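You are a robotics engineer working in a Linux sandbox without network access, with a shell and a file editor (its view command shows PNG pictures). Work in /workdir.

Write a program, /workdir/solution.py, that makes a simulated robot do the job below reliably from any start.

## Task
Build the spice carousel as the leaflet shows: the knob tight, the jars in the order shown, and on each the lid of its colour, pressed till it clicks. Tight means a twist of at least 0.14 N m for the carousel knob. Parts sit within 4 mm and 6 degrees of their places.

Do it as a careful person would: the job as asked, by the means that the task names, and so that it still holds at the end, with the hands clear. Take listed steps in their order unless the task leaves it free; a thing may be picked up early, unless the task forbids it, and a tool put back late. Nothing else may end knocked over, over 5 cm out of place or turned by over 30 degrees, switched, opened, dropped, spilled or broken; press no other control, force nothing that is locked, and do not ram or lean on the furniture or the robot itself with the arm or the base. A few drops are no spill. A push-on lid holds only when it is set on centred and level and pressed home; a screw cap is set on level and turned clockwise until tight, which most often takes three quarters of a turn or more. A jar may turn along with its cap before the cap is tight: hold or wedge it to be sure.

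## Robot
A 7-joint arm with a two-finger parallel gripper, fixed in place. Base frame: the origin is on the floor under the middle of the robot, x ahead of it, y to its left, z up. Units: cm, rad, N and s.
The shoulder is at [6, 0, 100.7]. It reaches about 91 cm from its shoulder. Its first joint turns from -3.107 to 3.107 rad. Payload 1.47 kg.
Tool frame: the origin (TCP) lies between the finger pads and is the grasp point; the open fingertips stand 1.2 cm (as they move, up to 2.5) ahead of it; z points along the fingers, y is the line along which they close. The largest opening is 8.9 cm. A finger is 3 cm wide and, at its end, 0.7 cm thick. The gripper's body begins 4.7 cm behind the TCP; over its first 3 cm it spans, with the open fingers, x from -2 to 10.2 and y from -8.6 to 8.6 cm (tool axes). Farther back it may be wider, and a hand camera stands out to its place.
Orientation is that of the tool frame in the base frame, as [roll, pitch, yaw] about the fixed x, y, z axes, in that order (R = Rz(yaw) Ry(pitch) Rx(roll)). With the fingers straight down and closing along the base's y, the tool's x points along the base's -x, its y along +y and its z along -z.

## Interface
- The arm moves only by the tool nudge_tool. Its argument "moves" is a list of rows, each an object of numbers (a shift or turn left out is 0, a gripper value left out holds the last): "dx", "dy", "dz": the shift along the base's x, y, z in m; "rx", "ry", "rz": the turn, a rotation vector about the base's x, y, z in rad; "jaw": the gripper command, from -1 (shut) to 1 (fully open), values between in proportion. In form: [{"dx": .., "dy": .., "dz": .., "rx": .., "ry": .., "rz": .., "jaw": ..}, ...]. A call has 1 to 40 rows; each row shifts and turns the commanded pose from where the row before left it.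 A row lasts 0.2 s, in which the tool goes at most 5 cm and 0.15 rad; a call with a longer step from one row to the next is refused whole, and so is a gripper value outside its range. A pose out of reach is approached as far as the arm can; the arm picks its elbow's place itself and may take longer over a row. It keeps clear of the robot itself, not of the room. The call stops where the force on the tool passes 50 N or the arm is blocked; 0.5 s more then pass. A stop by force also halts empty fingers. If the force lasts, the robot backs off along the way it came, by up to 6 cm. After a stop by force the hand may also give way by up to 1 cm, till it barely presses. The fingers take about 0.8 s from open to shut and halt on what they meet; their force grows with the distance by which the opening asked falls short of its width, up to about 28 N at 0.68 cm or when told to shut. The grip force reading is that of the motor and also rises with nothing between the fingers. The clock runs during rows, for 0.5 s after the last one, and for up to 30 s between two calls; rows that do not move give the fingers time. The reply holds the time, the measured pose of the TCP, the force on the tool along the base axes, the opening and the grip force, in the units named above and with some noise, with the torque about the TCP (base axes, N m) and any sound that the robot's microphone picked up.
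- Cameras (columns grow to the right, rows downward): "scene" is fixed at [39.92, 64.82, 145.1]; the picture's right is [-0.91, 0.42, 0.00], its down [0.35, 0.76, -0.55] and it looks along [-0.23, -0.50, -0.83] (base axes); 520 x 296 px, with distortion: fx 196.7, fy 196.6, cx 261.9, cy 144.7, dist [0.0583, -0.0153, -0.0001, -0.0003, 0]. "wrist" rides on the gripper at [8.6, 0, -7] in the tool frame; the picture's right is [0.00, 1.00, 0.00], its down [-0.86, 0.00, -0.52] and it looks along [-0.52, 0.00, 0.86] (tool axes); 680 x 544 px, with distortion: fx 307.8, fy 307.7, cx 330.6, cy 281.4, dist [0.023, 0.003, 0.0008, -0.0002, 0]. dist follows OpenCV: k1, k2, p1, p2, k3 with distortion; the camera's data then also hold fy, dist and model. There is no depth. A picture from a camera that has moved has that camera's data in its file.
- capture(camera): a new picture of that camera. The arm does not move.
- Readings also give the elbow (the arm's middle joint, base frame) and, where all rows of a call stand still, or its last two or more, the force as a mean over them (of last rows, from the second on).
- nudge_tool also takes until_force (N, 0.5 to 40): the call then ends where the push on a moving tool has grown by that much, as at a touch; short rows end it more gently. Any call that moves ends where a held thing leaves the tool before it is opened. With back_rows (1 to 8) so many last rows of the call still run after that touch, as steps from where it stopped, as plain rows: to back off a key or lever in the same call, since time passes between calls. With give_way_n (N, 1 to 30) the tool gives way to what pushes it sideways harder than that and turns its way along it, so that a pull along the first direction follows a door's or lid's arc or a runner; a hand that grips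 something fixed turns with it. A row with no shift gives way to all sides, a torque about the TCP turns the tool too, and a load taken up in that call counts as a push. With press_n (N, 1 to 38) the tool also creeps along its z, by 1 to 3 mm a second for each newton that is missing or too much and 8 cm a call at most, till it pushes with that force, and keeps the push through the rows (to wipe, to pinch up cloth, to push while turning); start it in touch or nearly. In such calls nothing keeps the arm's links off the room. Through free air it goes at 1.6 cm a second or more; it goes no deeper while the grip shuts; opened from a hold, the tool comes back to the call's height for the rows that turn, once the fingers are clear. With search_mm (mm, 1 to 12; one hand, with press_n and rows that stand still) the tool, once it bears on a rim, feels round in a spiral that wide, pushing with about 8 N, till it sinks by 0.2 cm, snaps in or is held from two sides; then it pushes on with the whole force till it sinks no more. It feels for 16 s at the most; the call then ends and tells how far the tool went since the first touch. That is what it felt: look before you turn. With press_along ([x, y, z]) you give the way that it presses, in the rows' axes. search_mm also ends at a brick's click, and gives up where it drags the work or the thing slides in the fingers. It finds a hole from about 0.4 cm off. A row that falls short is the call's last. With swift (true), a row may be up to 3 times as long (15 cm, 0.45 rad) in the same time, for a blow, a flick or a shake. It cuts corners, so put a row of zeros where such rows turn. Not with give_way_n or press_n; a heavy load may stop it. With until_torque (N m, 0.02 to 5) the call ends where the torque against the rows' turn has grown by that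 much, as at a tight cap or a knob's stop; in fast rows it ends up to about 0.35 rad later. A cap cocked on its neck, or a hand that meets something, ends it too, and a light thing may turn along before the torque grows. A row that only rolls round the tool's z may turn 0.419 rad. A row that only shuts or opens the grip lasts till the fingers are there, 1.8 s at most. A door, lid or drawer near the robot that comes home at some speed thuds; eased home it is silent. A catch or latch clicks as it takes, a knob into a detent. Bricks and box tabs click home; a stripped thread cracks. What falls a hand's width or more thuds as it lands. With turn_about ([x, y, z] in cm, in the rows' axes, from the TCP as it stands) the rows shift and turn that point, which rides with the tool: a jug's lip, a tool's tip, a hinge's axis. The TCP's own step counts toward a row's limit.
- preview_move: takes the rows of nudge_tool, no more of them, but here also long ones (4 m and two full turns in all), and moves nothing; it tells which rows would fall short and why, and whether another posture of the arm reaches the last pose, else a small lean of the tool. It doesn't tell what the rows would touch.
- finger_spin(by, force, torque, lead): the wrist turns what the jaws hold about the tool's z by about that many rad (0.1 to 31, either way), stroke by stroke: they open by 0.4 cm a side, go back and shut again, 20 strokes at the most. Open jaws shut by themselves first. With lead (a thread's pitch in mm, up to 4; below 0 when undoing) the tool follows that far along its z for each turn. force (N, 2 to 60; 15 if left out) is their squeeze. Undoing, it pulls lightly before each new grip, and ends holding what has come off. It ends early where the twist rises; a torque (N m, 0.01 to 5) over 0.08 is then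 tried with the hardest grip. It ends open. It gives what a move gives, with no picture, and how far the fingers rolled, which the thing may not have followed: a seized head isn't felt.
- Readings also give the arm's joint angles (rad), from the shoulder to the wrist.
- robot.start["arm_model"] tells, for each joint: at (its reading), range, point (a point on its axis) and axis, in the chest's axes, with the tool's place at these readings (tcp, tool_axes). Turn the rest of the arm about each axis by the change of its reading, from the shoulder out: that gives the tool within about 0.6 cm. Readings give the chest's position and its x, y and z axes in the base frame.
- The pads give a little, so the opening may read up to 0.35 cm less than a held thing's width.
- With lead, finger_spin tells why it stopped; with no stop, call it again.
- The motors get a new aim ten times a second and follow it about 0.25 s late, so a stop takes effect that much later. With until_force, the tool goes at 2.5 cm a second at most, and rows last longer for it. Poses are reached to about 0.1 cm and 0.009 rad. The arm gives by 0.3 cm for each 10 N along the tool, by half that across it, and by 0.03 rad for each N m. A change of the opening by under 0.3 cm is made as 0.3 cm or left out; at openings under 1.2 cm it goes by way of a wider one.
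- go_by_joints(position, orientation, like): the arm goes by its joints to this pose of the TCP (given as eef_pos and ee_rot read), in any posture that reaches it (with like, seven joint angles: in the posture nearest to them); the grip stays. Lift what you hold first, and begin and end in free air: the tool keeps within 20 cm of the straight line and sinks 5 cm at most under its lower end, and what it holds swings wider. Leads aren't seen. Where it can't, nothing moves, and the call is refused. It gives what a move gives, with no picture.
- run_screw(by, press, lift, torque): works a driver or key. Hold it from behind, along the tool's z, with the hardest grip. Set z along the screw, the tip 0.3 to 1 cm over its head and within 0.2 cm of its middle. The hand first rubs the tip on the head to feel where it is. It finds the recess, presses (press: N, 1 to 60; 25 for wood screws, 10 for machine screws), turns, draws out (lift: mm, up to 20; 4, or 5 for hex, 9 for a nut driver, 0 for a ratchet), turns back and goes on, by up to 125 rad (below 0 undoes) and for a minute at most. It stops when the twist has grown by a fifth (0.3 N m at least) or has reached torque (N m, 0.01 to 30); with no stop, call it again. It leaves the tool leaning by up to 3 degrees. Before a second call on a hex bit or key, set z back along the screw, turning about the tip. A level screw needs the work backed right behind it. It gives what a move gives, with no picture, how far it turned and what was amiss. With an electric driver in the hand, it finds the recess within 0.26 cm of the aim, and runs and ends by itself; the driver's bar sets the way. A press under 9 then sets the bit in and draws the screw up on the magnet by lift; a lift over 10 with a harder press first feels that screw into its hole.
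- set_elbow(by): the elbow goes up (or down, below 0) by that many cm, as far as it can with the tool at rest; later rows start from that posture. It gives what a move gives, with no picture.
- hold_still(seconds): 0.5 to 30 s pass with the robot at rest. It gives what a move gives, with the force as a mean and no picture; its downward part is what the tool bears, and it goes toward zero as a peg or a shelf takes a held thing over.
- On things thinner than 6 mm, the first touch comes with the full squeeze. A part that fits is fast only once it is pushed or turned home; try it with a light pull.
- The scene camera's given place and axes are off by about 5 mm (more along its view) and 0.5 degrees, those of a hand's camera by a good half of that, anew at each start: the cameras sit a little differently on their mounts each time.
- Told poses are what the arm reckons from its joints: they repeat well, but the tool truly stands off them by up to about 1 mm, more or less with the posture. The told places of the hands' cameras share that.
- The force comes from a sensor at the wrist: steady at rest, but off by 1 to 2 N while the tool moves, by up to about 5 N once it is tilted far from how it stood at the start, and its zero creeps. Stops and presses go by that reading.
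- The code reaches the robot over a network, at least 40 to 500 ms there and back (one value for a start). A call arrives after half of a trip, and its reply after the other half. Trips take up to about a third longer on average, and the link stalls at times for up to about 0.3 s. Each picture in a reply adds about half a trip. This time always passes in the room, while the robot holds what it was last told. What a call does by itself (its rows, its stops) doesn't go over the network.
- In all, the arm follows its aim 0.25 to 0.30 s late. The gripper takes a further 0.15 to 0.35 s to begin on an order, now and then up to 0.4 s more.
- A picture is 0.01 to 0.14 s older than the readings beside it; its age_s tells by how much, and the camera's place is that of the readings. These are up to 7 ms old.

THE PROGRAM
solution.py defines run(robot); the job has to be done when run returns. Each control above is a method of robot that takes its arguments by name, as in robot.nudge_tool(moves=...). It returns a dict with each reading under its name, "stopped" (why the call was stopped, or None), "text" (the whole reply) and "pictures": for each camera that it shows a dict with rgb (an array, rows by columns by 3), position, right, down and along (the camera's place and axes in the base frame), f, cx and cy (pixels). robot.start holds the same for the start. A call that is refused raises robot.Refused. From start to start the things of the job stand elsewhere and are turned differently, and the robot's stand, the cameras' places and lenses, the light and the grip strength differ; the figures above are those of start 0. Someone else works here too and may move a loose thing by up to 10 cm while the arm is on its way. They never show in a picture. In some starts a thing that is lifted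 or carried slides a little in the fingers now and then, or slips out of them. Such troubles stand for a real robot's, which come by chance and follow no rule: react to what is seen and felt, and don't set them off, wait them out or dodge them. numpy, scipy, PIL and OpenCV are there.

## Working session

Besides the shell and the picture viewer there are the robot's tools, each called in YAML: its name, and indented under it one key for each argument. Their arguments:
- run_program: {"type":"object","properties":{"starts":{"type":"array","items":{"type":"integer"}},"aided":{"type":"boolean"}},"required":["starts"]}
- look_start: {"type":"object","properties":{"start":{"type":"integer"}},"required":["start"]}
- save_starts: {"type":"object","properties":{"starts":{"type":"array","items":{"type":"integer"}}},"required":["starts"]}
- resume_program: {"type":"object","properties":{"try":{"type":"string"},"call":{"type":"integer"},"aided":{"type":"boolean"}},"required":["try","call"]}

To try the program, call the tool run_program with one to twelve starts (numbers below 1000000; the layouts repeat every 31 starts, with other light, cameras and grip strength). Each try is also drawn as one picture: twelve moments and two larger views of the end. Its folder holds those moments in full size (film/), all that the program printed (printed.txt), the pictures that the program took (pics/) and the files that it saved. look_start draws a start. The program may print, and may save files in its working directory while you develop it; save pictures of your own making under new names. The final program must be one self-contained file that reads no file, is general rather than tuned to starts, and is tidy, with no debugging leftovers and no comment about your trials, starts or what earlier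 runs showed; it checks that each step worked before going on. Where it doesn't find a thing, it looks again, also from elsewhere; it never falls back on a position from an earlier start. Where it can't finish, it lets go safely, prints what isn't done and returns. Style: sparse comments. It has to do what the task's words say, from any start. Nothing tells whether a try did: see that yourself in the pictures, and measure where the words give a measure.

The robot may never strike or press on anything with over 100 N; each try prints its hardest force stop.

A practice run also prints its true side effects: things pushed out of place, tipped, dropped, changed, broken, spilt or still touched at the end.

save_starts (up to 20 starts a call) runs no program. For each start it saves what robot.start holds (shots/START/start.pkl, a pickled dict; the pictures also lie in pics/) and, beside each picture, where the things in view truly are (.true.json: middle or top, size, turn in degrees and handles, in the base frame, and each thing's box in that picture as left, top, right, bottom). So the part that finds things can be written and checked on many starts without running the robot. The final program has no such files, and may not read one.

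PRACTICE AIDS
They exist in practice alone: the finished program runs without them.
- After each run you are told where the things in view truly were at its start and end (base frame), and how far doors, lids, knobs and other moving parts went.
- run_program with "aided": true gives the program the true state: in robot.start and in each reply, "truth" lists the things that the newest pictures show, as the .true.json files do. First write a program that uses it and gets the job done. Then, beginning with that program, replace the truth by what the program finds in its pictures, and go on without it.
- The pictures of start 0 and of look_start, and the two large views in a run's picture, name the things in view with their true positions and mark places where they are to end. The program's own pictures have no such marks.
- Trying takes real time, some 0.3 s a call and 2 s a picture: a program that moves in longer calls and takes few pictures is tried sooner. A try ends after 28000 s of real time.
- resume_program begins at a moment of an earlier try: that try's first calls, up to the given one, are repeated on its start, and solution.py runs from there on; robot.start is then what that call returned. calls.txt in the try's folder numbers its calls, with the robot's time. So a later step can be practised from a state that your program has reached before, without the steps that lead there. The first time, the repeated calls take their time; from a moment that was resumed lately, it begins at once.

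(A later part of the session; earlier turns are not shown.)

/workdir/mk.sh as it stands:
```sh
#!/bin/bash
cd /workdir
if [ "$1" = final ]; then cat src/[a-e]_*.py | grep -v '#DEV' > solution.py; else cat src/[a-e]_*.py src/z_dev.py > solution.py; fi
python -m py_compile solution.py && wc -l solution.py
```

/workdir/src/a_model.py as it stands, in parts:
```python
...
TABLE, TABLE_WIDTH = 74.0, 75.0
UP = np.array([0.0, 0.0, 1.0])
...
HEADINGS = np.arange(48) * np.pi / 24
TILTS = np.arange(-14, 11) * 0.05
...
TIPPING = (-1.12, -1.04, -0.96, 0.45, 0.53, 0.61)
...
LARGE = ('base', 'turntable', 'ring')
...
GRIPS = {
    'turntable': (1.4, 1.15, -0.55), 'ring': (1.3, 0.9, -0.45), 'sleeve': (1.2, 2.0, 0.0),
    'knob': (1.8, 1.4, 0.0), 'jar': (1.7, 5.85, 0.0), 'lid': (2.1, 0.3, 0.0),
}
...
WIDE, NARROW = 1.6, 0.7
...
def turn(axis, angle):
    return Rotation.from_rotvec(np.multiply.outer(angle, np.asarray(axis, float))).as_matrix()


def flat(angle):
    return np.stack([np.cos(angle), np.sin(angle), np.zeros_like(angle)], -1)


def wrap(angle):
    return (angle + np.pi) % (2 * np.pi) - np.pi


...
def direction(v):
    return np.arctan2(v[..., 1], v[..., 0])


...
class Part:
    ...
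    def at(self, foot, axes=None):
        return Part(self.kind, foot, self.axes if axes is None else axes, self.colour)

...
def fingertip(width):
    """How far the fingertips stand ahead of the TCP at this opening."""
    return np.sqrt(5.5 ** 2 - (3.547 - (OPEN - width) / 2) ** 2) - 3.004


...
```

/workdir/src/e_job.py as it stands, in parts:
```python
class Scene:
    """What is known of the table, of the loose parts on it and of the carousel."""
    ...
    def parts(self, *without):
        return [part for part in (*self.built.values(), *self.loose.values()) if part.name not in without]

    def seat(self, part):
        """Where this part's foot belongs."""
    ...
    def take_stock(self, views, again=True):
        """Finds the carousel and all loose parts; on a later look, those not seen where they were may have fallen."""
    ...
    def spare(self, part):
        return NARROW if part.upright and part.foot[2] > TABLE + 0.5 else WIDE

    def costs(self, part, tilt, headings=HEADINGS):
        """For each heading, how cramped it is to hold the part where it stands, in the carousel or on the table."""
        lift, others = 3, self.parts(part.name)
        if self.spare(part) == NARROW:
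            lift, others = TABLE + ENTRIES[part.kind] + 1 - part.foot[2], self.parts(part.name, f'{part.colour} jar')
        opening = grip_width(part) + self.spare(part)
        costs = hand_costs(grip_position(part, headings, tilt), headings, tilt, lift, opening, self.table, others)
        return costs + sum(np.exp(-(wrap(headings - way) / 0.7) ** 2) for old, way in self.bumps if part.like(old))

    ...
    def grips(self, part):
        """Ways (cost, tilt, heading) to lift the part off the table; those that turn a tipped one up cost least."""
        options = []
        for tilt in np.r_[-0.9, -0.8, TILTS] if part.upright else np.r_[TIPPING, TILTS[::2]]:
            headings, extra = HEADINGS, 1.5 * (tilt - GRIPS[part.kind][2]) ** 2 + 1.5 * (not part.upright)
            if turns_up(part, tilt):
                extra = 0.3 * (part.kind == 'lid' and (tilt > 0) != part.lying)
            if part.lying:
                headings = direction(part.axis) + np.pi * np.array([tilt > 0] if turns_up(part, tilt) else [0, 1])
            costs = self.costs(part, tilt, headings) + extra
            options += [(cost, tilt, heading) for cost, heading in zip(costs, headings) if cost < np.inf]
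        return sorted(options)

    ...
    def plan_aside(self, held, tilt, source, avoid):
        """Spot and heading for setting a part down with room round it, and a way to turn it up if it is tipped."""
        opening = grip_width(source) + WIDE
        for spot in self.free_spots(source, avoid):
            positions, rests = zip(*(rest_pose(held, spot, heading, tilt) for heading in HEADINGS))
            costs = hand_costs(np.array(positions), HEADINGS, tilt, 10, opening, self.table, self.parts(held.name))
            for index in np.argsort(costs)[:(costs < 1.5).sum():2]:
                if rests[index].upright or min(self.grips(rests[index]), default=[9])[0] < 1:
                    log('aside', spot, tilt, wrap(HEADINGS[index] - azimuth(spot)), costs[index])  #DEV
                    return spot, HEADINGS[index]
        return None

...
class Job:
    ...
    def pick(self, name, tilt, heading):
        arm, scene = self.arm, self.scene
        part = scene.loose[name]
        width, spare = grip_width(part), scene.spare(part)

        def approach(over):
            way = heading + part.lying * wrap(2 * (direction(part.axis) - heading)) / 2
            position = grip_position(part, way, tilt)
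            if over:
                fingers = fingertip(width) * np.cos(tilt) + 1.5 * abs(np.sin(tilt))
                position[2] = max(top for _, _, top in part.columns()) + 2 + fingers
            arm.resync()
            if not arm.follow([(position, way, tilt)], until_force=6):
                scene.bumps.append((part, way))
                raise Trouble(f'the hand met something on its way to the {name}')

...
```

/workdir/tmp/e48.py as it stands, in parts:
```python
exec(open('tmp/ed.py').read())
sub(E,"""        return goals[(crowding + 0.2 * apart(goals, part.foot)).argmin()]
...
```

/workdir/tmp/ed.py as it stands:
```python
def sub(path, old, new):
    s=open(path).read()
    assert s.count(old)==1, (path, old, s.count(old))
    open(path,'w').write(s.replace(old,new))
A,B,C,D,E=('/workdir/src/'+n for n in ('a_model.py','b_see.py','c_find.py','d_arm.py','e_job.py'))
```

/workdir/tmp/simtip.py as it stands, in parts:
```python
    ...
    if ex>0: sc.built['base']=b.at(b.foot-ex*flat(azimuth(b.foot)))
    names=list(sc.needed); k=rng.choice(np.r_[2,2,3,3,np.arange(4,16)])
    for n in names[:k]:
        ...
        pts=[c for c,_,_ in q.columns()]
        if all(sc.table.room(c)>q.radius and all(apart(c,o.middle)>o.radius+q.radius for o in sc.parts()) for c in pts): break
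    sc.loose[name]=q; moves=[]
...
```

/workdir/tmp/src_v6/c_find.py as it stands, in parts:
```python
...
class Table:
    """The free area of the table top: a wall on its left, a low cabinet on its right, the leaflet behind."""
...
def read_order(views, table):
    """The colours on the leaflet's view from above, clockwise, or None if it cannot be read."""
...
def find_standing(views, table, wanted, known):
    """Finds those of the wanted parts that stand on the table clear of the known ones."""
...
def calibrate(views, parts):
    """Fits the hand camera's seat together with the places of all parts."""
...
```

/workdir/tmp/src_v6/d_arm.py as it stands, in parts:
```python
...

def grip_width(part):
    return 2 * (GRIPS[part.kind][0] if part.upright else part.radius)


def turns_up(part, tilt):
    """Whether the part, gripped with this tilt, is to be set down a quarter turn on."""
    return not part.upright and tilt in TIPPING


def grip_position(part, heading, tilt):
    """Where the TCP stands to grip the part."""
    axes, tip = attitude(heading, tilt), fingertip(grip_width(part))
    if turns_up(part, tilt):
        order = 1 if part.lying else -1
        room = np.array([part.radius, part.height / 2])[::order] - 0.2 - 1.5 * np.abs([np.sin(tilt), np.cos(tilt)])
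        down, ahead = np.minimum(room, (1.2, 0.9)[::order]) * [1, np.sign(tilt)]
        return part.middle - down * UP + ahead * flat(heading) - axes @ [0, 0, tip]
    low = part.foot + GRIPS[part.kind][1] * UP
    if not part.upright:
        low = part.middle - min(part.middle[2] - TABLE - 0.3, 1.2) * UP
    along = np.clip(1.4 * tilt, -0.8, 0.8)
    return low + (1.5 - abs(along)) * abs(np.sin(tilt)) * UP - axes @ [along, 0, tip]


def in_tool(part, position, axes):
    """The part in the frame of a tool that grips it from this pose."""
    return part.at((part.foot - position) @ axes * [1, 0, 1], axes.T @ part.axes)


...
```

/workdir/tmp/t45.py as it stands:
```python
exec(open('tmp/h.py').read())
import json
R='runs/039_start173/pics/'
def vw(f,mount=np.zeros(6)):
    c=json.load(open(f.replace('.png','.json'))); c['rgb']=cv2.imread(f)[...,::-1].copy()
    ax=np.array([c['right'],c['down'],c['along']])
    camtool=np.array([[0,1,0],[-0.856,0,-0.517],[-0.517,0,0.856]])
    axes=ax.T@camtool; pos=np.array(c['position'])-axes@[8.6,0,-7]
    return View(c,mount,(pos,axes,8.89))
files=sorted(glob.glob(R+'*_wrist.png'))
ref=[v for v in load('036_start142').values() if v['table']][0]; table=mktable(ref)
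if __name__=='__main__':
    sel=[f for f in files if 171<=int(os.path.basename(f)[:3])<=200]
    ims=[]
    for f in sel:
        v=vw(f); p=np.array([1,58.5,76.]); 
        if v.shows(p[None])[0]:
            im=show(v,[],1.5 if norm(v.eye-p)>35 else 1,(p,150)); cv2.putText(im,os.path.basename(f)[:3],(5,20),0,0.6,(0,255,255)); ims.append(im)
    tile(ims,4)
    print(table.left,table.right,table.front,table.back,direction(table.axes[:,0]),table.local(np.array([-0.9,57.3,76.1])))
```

```bash
cd /workdir; sed -e 's/q=(p.flipped() if inv.*/q=(p.flipped() if inv else p.at(p.foot,turn(UP,rng.uniform(0,7))@turn((0,1,0),np.pi\/2))).resting(sc.table.origin+sc.table.axes@[rng.uniform(sc.table.front,sc.table.back),sc.table.left-rng.uniform(1,8) if rng.random()<0.65 else sc.table.right+rng.uniform(1,5),0])/' -e 's/if all(sc.table.room(c)>q.radius and/if apart(q.middle,SHOULDER)<80 and all(sc.table.room(c)>q.radius and/' -e "s/inv=rng.random()<.*/inv=False/" -e "s/k=rng.choice(np.r_\[2,2,3,3,np.arange(4,16)\])/k=rng.choice(np.r_[2,3,np.arange(4,11)])/" tmp/simtip.py > tmp/simwall.py
(OMP_NUM_THREADS=1 timeout 500 python tmp/simwall.py 1 70 > tmp/s_old.txt 2>&1 &) ; sleep 5
cat > tmp/e49.py <<'E'
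exec(open('tmp/ed.py').read())
sub(D,"""def grip_width(part):
    return 2""","""def grip_width(part, heading=None):
    \"\"\"The part's width between the fingers; one that lies across the heading is held from end to end.\"\"\"
    if part.lying and heading is not None and np.all(np.abs(flat(heading) @ part.axis) < 0.5):
        return part.height
    return 2""")
sub(D,"fingertip(grip_width(part))","fingertip(grip_width(part, heading))")
sub(D,"""    return part.at((part.foot - position) @ axes * [1, 0, 1], axes.T @ part.axes)
""","""    held = part.at((part.foot - position) @ axes, axes.T @ part.axes)
    return held.at(held.foot - [0, held.middle[1], 0])
""")
sub(E,"opening = grip_width(part) + self.spare(part)","opening = grip_width(part, headings) + self.spare(part)")
sub(E,"""        options = []
        for tilt in np.r_[-0.9, -0.8, TILTS] if part.upright else np.r_[TIPPING, TILTS[::2]]:
            headings, extra = HEADINGS, 1.5 * (tilt - GRIPS[part.kind][2]) ** 2 + 1.5 * (not part.upright)
""","""        tilts, options = np.r_[-0.9, -0.8, TILTS] if part.upright else np.r_[TIPPING, TILTS[::2]], []
        for tilt, by_ends in [(tilt, False) for tilt in tilts] + [(tilt, True) for tilt in TILTS[::2] if part.lying]:
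            headings, extra = HEADINGS, 1.5 * (tilt - GRIPS[part.kind][2]) ** 2 + 1.5 * (not part.upright) + by_ends
""")
sub(E,"""                headings = direction(part.axis) + np.pi * np.array([tilt > 0] if turns_up(part, tilt) else [0, 1])
""","""                halves = np.array([tilt > 0] if turns_up(part, tilt) else [0, 1])
                headings = direction(part.axis) + np.pi * (halves + by_ends / 2)
""")
sub(E,"opening = grip_width(source) + WIDE","opening = (held.height if abs(held.axis[1]) > 0.7 else grip_width(source)) + WIDE")
sub(E,"width, spare = grip_width(part), scene.spare(part)","width, spare = grip_width(part, heading), scene.spare(part)")
sub(E,"wrap(2 * (direction(part.axis) - heading)) / 2","wrap(4 * (direction(part.axis) - heading)) / 4")
E
python tmp/e49.py; OMP_NUM_THREADS=1 timeout 500 python tmp/simwall.py 1 70 > tmp/s_new.txt 2>&1; tail -1 tmp/s_old.txt; grep -c False tmp/s_old.txt; cut -c1-220 tmp/s_new.txt
```

```text
ok 0.4714285714285714 extra [ 8 24  1]
37
4 start15 knob lying d 65 loc [-24.  32.] wall 7 right 68 car 38 True [('green jar', 0.1), ('*', -0.7), ('*', 0.53)] 5.0
9 start15 red jar lying d 68 loc [-24.  35.] wall 3 right 72 car 41 True [('green jar', 0.1), ('black jar', 0.15), ('*', 0.3), ('*', 0.61)] 3.4
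11 start10 black jar lying d 77 loc [ 7. 31.] wall 6 right 69 car 32 False ['there is no way to move the black jar'] 0.0
14 start8 black jar lying d 79 loc [ 10. -32.] wall 71 right 3 car 35 False ['there is no way to move the black jar'] 0.0
16 start16 sleeve lying d 78 loc [  7. -37.] wall 73 right 4 car 40 False ['there is no way to move the sleeve'] 0.0
26 start10 knob lying d 61 loc [-12.  33.] wall 4 right 72 car 32 True [('black jar', 0.1), ('*', 0.3), ('*', 0.45)] 1.8
28 start10 knob lying d 60 loc [-15.  34.] wall 3 right 72 car 33 True [('black jar', 0.1), ('*', 0.4), ('*', 0.45)] 2.7
31 start7 knob lying d 74 loc [-12.  30.] wall 6 right 70 car 33 True [('black jar', -0.05), ('*', 0.2), ('*', 0.45)] 1.9
32 start3 red jar lying d 58 loc [-19.  30.] wall 4 right 70 car 34 False [('green jar', 0.25), ('blue jar', -0.05), 'there is no way to move the red jar'] 1.4
52 start8 knob lying d 75 loc [-14.  34.] wall 5 right 70 car 36 True [('black jar', 0.0), ('green jar', 0.15), ('*', -0.6), ('*', 0.53)] 4.1
53 start10 orange jar lying d 77 loc [  9. -34.] wall 70 right 5 car 38 False ['there is no way to move the orange jar'] 0.0
59 start8 green jar lying d 77 loc [  9. -31.] wall 70 right 4 car 33 False ['there is no way to move the green jar'] 0.0
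61 start3 sleeve lying d 57 loc [-18.  28.] wall 6 right 68 car 32 True [('green jar', 0.25), ('*', 0.1), ('*', 0.45)] 2.4
68 start16 red jar lying d 79 loc [  8. -36.] wall 73 right 4 car 40 False ['there is no way to move the red jar'] 0.0
ok 0.9 extra [ 8 48  5  2]
```

```bash
cd /workdir; cat > tmp/t46.py <<'E'
exec(open('tmp/t45.py').read().split("if __name__")[0])
def log(*a): pass
views=[vw(R+f'{n:03d}_wrist.png') for n in (6,9,11,14)]
middle=ref['table']['origin']
large=find_standing(views,Table(views,middle),[Part(k,UP) for k in LARGE],[])
mount,_=calibrate(views,large); table=Table(views,middle); order=read_order(views,table)
sc=Scene(table,order); sc.take_stock(views,again=False); mount,parts=calibrate(views,sc.parts())
for p in parts: (sc.built if p.kind=='base' else sc.loose)[p.name]=p
for n in ('turntable','ring','sleeve','knob'):
    p=sc.loose.pop(n); sc.built[n]=p.at(sc.seat(p),turn(UP,np.pi/2))
for c,xy in dict(red=(40.2,42.8),orange=(40.4,54.6),blue=(35.2,51.7),black=(35.1,45.8)).items():
    p=sc.loose.pop(c+' jar'); sc.built[p.name]=p.at([*xy,TABLE+2.6])
print(mount,order,len(sc.parts()),table.left,table.right,sc.built['base'].foot)
os.makedirs('runs/fake173',exist_ok=True)
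pickle.dump([dict(n=1,mount=mount,parts=[(p.kind,p.foot,p.axes,p.colour) for p in sc.parts()],built=list(sc.built),table=vars(table),order=order,first=0)],open('runs/fake173/views.pkl','wb'))
E
python tmp/t46.py; cat tmp/b_plain.py; ./mk.sh; python tmp/mkresume.py fake173 1 tmp/b_plain.py
```

```text
[-0.01  0.14 -0.    0.   -0.    0.  ] ['red', 'black', 'blue', 'orange', 'green', 'yellow'] 17 36.2 -39.2 [40.14 48.81 74.  ]
def run(robot):
    job=restore(robot); sc=job.scene; sc.table.slack=0.0; job.home=np.r_[(SHOULDER + 40 * flat(azimuth(sc.table.origin)))[:2], TABLE + 40]
    try:
        job.build()
    except Trouble as trouble:
        job.give_up(trouble)
    logend(job)
1835 solution.py
```

resume_program:
  try: "039_start173"
  call: 152

```text
start 173: the program ran to its end; ended at 896 s after 182 calls; force stops 0; side effects: none; picture: runs/040_start173/film.png
truly, at the start (base frame, cm): carousel base middle [40.4, 48.8, 81.3], turned 46.0 degrees; bamboo turntable middle [23.4, 70.4, 76.0], turned 51.0 degrees; bamboo jar ring middle [59.9, 39.7, 75.5], turned 52.0 degrees; steel sleeve middle [23.9, 33.4, 76.3], turned -112.0 degrees; red spice jar middle [34.6, 36.6, 77.5], turned 164.0 degrees; yellow spice jar middle [13.8, 48.1, 77.5], turned -124.0 degrees; green spice jar middle [4.3, 60.9, 77.5], turned 21.0 degrees; orange spice jar middle [27.7, 40.7, 77.5], turned -161.0 degrees; blue spice jar middle [12.5, 56.7, 77.5], turned -5.0 degrees; black spice jar middle [39.3, 64.4, 77.5], turned -79.0 degrees; carousel knob middle [34.2, 58.4, 75.6], turned 54.0 degrees; red jar lid middle [41.1, 19.1, 74.8], turned -164.0 degrees; yellow jar lid middle [57.3, 20.9, 74.8], turned 78.0 degrees; green jar lid middle [52.8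, 53.7, 74.8], turned 160.0 degrees; orange jar lid middle [40.0, 29.3, 74.8], turned 19.0 degrees; blue jar lid middle [49.4, 15.2, 74.8], turned -53.0 degrees
truly, at the end (base frame, cm): bamboo turntable middle [40.4, 48.6, 77.8], turned 47.0 degrees; bamboo jar ring middle [40.4, 48.8, 81.3], turned 91.0 degrees; steel sleeve middle [40.4, 48.8, 85.1], turned -111.0 degrees; red spice jar middle [40.4, 42.8, 80.1], turned 167.0 degrees; yellow spice jar middle [45.5, 46.1, 80.1], turned -161.0 degrees; green spice jar middle [45.3, 51.8, 80.1], turned -22.0 degrees; orange spice jar middle [40.4, 54.6, 80.1], turned -161.0 degrees; blue spice jar middle [35.2, 51.7, 80.1], turned 17.0 degrees; black spice jar middle [35.3, 45.9, 80.1], turned -86.0 degrees; carousel knob middle [40.4, 48.7, 89.1], turned 54.0 degrees; red jar lid middle [40.4, 42.8, 83.3], turned -161.0 degrees; yellow jar lid middle [45.5, 46.1, 83.3], turned -87.0 degrees; green jar lid middle [45.3, 51.8, 83.3], turned 151.0 degrees; orange jar lid middle [40.4, 54.6, 83.3], turned 43.0 degrees; blue jar lid middle [35.2, 51.7, 83.3], turned -38.0 degrees; black jar lid middle [35.3, 45.9, 83.3], turned -9.0 degrees
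done; 16; real; 432; cpu; 54; 3 TROUBLE green jar the green jar is not where it was
```

```bash
cd /workdir; grep -v '^[0-9]*   \.' runs/040_start173/log.txt | head -48 | cut -c1-170; awk '{c[$4]++; if ($4=="capture"){printf "%s ",$1}; if ($4!="capture" && $4!="nudge_tool") printf "[%s %s] ",$1,$4}' runs/039_start165/calls.txt
```

```text
0 plan green jar 0.23 tilt 0.25 0.75 2.22 0.08 0.04
3 confirm green jar [ 0.91 -0.79] 0.11 151 colour 0.70
3 TROUBLE green jar the green jar is not where it was
14 seated green jar [-0.14 -0.28] 0.23 305 colour 0.97
14 carousel [40.11 48.76] moved [-0.03 -0.05] -0.01 score 0.61 1480
14   option green jar [-1.4  57.22 76.1 ] [-0.83 -0.55  0.  ] 0.38 293 0.06
14   option green jar [-1.4  57.22 76.1 ] [-0.83 -0.55 -0.  ] 0.38 293 0.06
14   option green jar [-1.41 57.23 76.1 ] [-0.83 -0.55  0.  ] 0.38 293 0.07
14   option green jar [-1.4  57.22 76.1 ] [-0.83 -0.55  0.  ] 0.38 293 0.06
14   option green jar [-1.4  57.22 76.1 ] [-0.83 -0.55 -0.  ] 0.38 293 0.06
14   option green jar [-1.41 57.22 76.1 ] [-0.83 -0.55  0.  ] 0.38 293 0.06
14 stock 8 of 8 yellow jar[13.5 48. ] yellow lid[57.2 20.9] orange lid[39.8 29.3] red lid[40.9 19.1] blue lid[49.3 15.2] black lid[49.2 25.1] green lid[52.5 53.9] green j
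22 seated green jar [-0.2  -0.22] 0.19 619 colour 0.97
22 carousel [40.13 48.76] moved [0.02 0.  ] 0.00 score 0.61 2927
22   option green jar [-1.36 57.21 76.1 ] [-0.83 -0.56  0.  ] 0.39 517 0.08
22   option green jar [-1.37 57.21 76.1 ] [-0.83 -0.56 -0.  ] 0.39 517 0.08
22   option green jar [-1.37 57.21 76.1 ] [-0.83 -0.56  0.  ] 0.39 517 0.08
22   option green jar [-1.37 57.21 76.1 ] [-0.83 -0.56  0.  ] 0.39 517 0.08
22   option green jar [-1.37 57.21 76.1 ] [-0.83 -0.56 -0.  ] 0.39 517 0.08
22   option green jar [-1.37 57.21 76.1 ] [-0.83 -0.56  0.  ] 0.39 517 0.08
22   option green jar [-1.62 57.99 76.1 ] [-0.94 -0.33 -0.  ] 0.26 486 0.10
22   option green jar [-1.61 57.96 76.1 ] [-0.94 -0.34  0.  ] 0.26 487 0.09
22 stock 8 of 8 yellow jar[13.5 48. ] orange lid[39.8 29.3] yellow lid[57.3 20.9] red lid[40.9 19. ] black lid[49.2 25.1] blue lid[49.3 15.2] green lid[52.6 53.9] green j
22 aside [19.78 60.09 74.  ] 0.40 2.58 0.00
22 move aside green jar [-0.83 -0.56  0.  ] 0.40 0.47
24 confirm green jar [ 0.27 -0.02] 0.47 128 colour 0.01
26 confirm green jar [ 0.06 -0.06] 0.52 124 colour 0.03
28 grip green jar 6.98 0.40
31 held green jar [ 0.   -0.    0.    0.02 -0.  ] 0.49 0.49
33 set down green jar [0.13 0.03 0.56] stopped in row 3: the force on the tool changed by as much as was asked; the commanded pose now lies on the row's line, as far alon
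35 aside [11.3  57.94 74.  ] -1.12 -1.22 0.06
35 move aside green jar [ 0.71 -0.71  0.  ] 0.45 1.01
37 confirm green jar [ 0.11 -0.15] 0.58 152 colour 0.05
39 confirm green jar [-0.06  0.05] 0.57 149 colour 0.03
41 grip green jar 4.18 0.45
45 held green jar [-0.05 -0.05 -0.01  0.01  0.  ] 0.53 0.53
48 set down green jar [-0.67  0.21  0.05] stopped in row 1: the force on the tool changed by as much as was asked; the commanded pose now lies on the row's line, as far a
50 plan green jar 0.12 tilt 0.15 2.32 2.48 0.01 0.06
52 confirm green jar [-0.6   0.47] 0.42 152 colour 0.20
54 confirm green jar [-0.35 -0.26] 0.54 149 colour 0.10
56 grip green jar 3.35 0.15
59 held green jar [ 0.13 -0.28  0.01  0.1   0.  ] 0.58 0.58
59 carousel [40.22 48.7 ] moved [ 0.09 -0.06] -0.00 score 0.65 269
61 lowered green jar [-0.02  0.01  0.25] [-0.5 -0.2  0.7]
64 carousel [40.24 48.71] moved [0.02 0.01] 0.01 score 0.59 305
64 seated green jar [-0.14 -0.01] 0.59 89 colour 0.28
64 plan yellow jar 0.15 tilt 0.15 2.12 2.02 0.01 0.09
66 confirm yellow jar [0.23 0.03] 0.57 152 colour 0.04
[2 set_elbow] 4 5 7 9 11 13 15 17 23 25 29 33 35 37 43 45 51 53 55 60 66 68 70 75 [79 finger_spin] [81 finger_spin] [83 finger_spin] [85 finger_spin] 88 90 92 98 100 102 104 106 108 110 112 114 116 121 127 129 134 140 142 147 153 155 160 166 168 174 176 178 180 182 184 186 188 190 192 197 203 205 210 216 218 223 228 230 232 237 242 244 246 251 256 258 260 265 270 272 274 279 284 286 288 293 298 300 302 307 314 316 318 323 330 332 334 339 346 348 350 355 362 364 366 371 378 380 382 387 394 396 398 400 402 
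```

View /workdir/runs/039_start165/film.png

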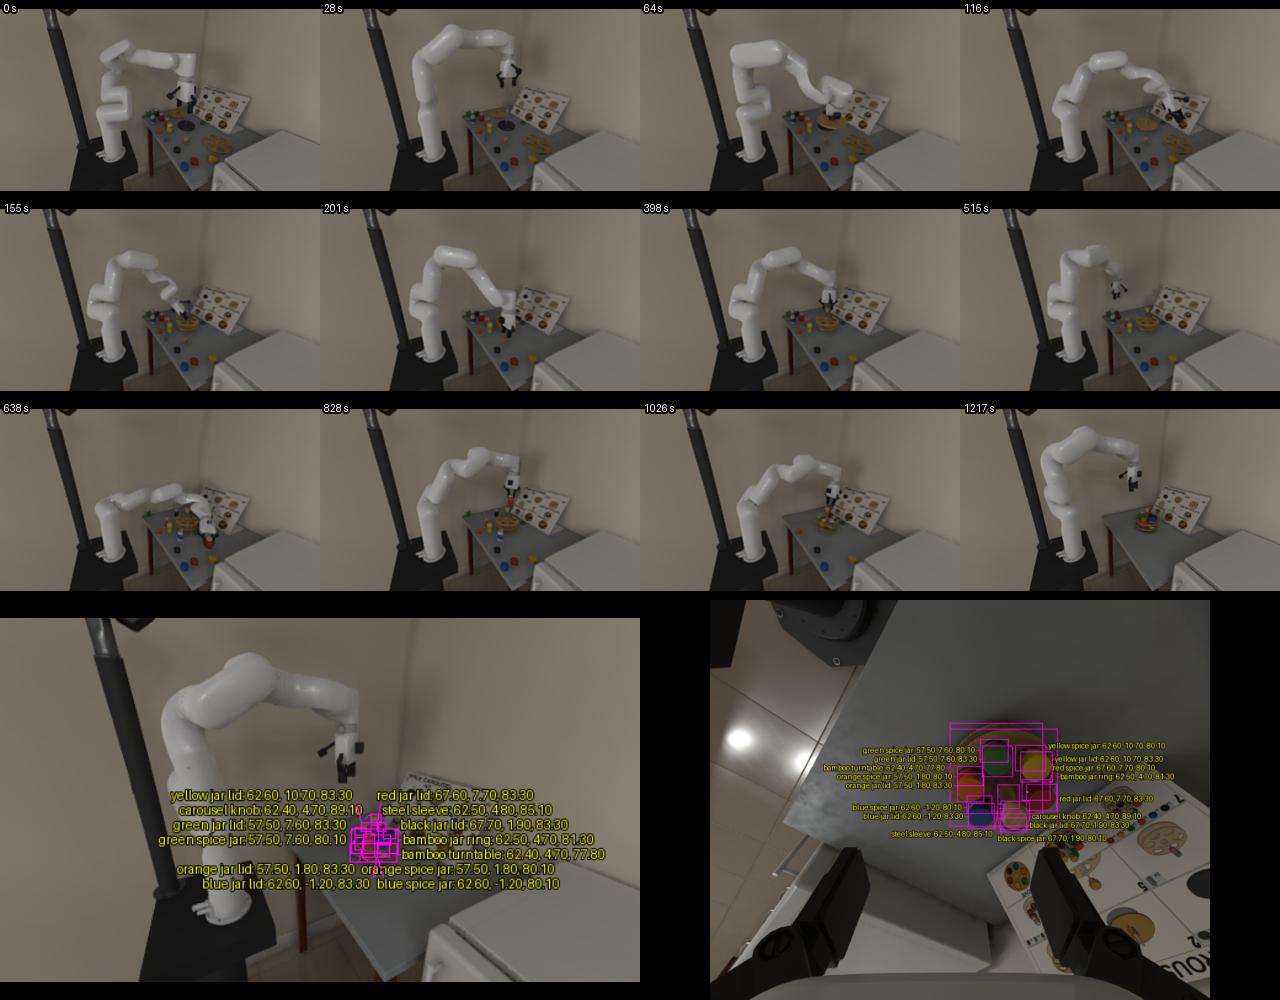

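```bash
cd /workdir && cat mk.sh && ./mk.sh final && awk 'length>120' solution.py | head; wc -l solution.py; grep -n "DEV\|print(" solution.py | head -30; python3 -c "import ast;ast.parse(open('solution.py').read())"
```

```text
#!/bin/bash
cd /workdir
if [ "$1" = final ]; then cat src/[a-e]_*.py | grep -v '#DEV' > solution.py; else cat src/[a-e]_*.py src/z_dev.py > solution.py; fi
python -m py_compile solution.py && wc -l solution.py
1777 solution.py
1777 solution.py
1769:        print(f'Stopped because {reason}. Not done: {", ".join(left)}.')
```

```bash
cd /workdir && diff tmp/final_v6.py solution.py
```

```text
901c901,904
< def grip_width(part):
---
> def grip_width(part, heading=None):
>     """The part's width between the fingers; one that lies across the heading is held from end to end."""
>     if part.lying and heading is not None and np.all(np.abs(flat(heading) @ part.axis) < 0.5):
>         return part.height
912c915
<     axes, tip = attitude(heading, tilt), fingertip(grip_width(part))
---
>     axes, tip = attitude(heading, tilt), fingertip(grip_width(part, heading))
927c930,931
<     return part.at((part.foot - position) @ axes * [1, 0, 1], axes.T @ part.axes)
---
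>     held = part.at((part.foot - position) @ axes, axes.T @ part.axes)
>     return held.at(held.foot - [0, held.middle[1], 0])
1122c1126
<         opening = grip_width(part) + self.spare(part)
---
>         opening = grip_width(part, headings) + self.spare(part)
1141,1143c1145,1147
<         options = []
<         for tilt in np.r_[-0.9, -0.8, TILTS] if part.upright else np.r_[TIPPING, TILTS[::2]]:
<             headings, extra = HEADINGS, 1.5 * (tilt - GRIPS[part.kind][2]) ** 2 + 1.5 * (not part.upright)
---
>         tilts, options = np.r_[-0.9, -0.8, TILTS] if part.upright else np.r_[TIPPING, TILTS[::2]], []
>         for tilt, by_ends in [(tilt, False) for tilt in tilts] + [(tilt, True) for tilt in TILTS[::2] if part.lying]:
>             headings, extra = HEADINGS, 1.5 * (tilt - GRIPS[part.kind][2]) ** 2 + 1.5 * (not part.upright) + by_ends
1147c1151,1152
<                 headings = direction(part.axis) + np.pi * np.array([tilt > 0] if turns_up(part, tilt) else [0, 1])
---
>                 halves = np.array([tilt > 0] if turns_up(part, tilt) else [0, 1])
>                 headings = direction(part.axis) + np.pi * (halves + by_ends / 2)
1165c1170
<         opening = grip_width(source) + WIDE
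---
>         opening = (held.height if abs(held.axis[1]) > 0.7 else grip_width(source)) + WIDE
1397c1402
<         width, spare = grip_width(part), scene.spare(part)
---
>         width, spare = grip_width(part, heading), scene.spare(part)
1400c1405
<             way = heading + part.lying * wrap(2 * (direction(part.axis) - heading)) / 2
---
>             way = heading + part.lying * wrap(4 * (direction(part.axis) - heading)) / 4
```

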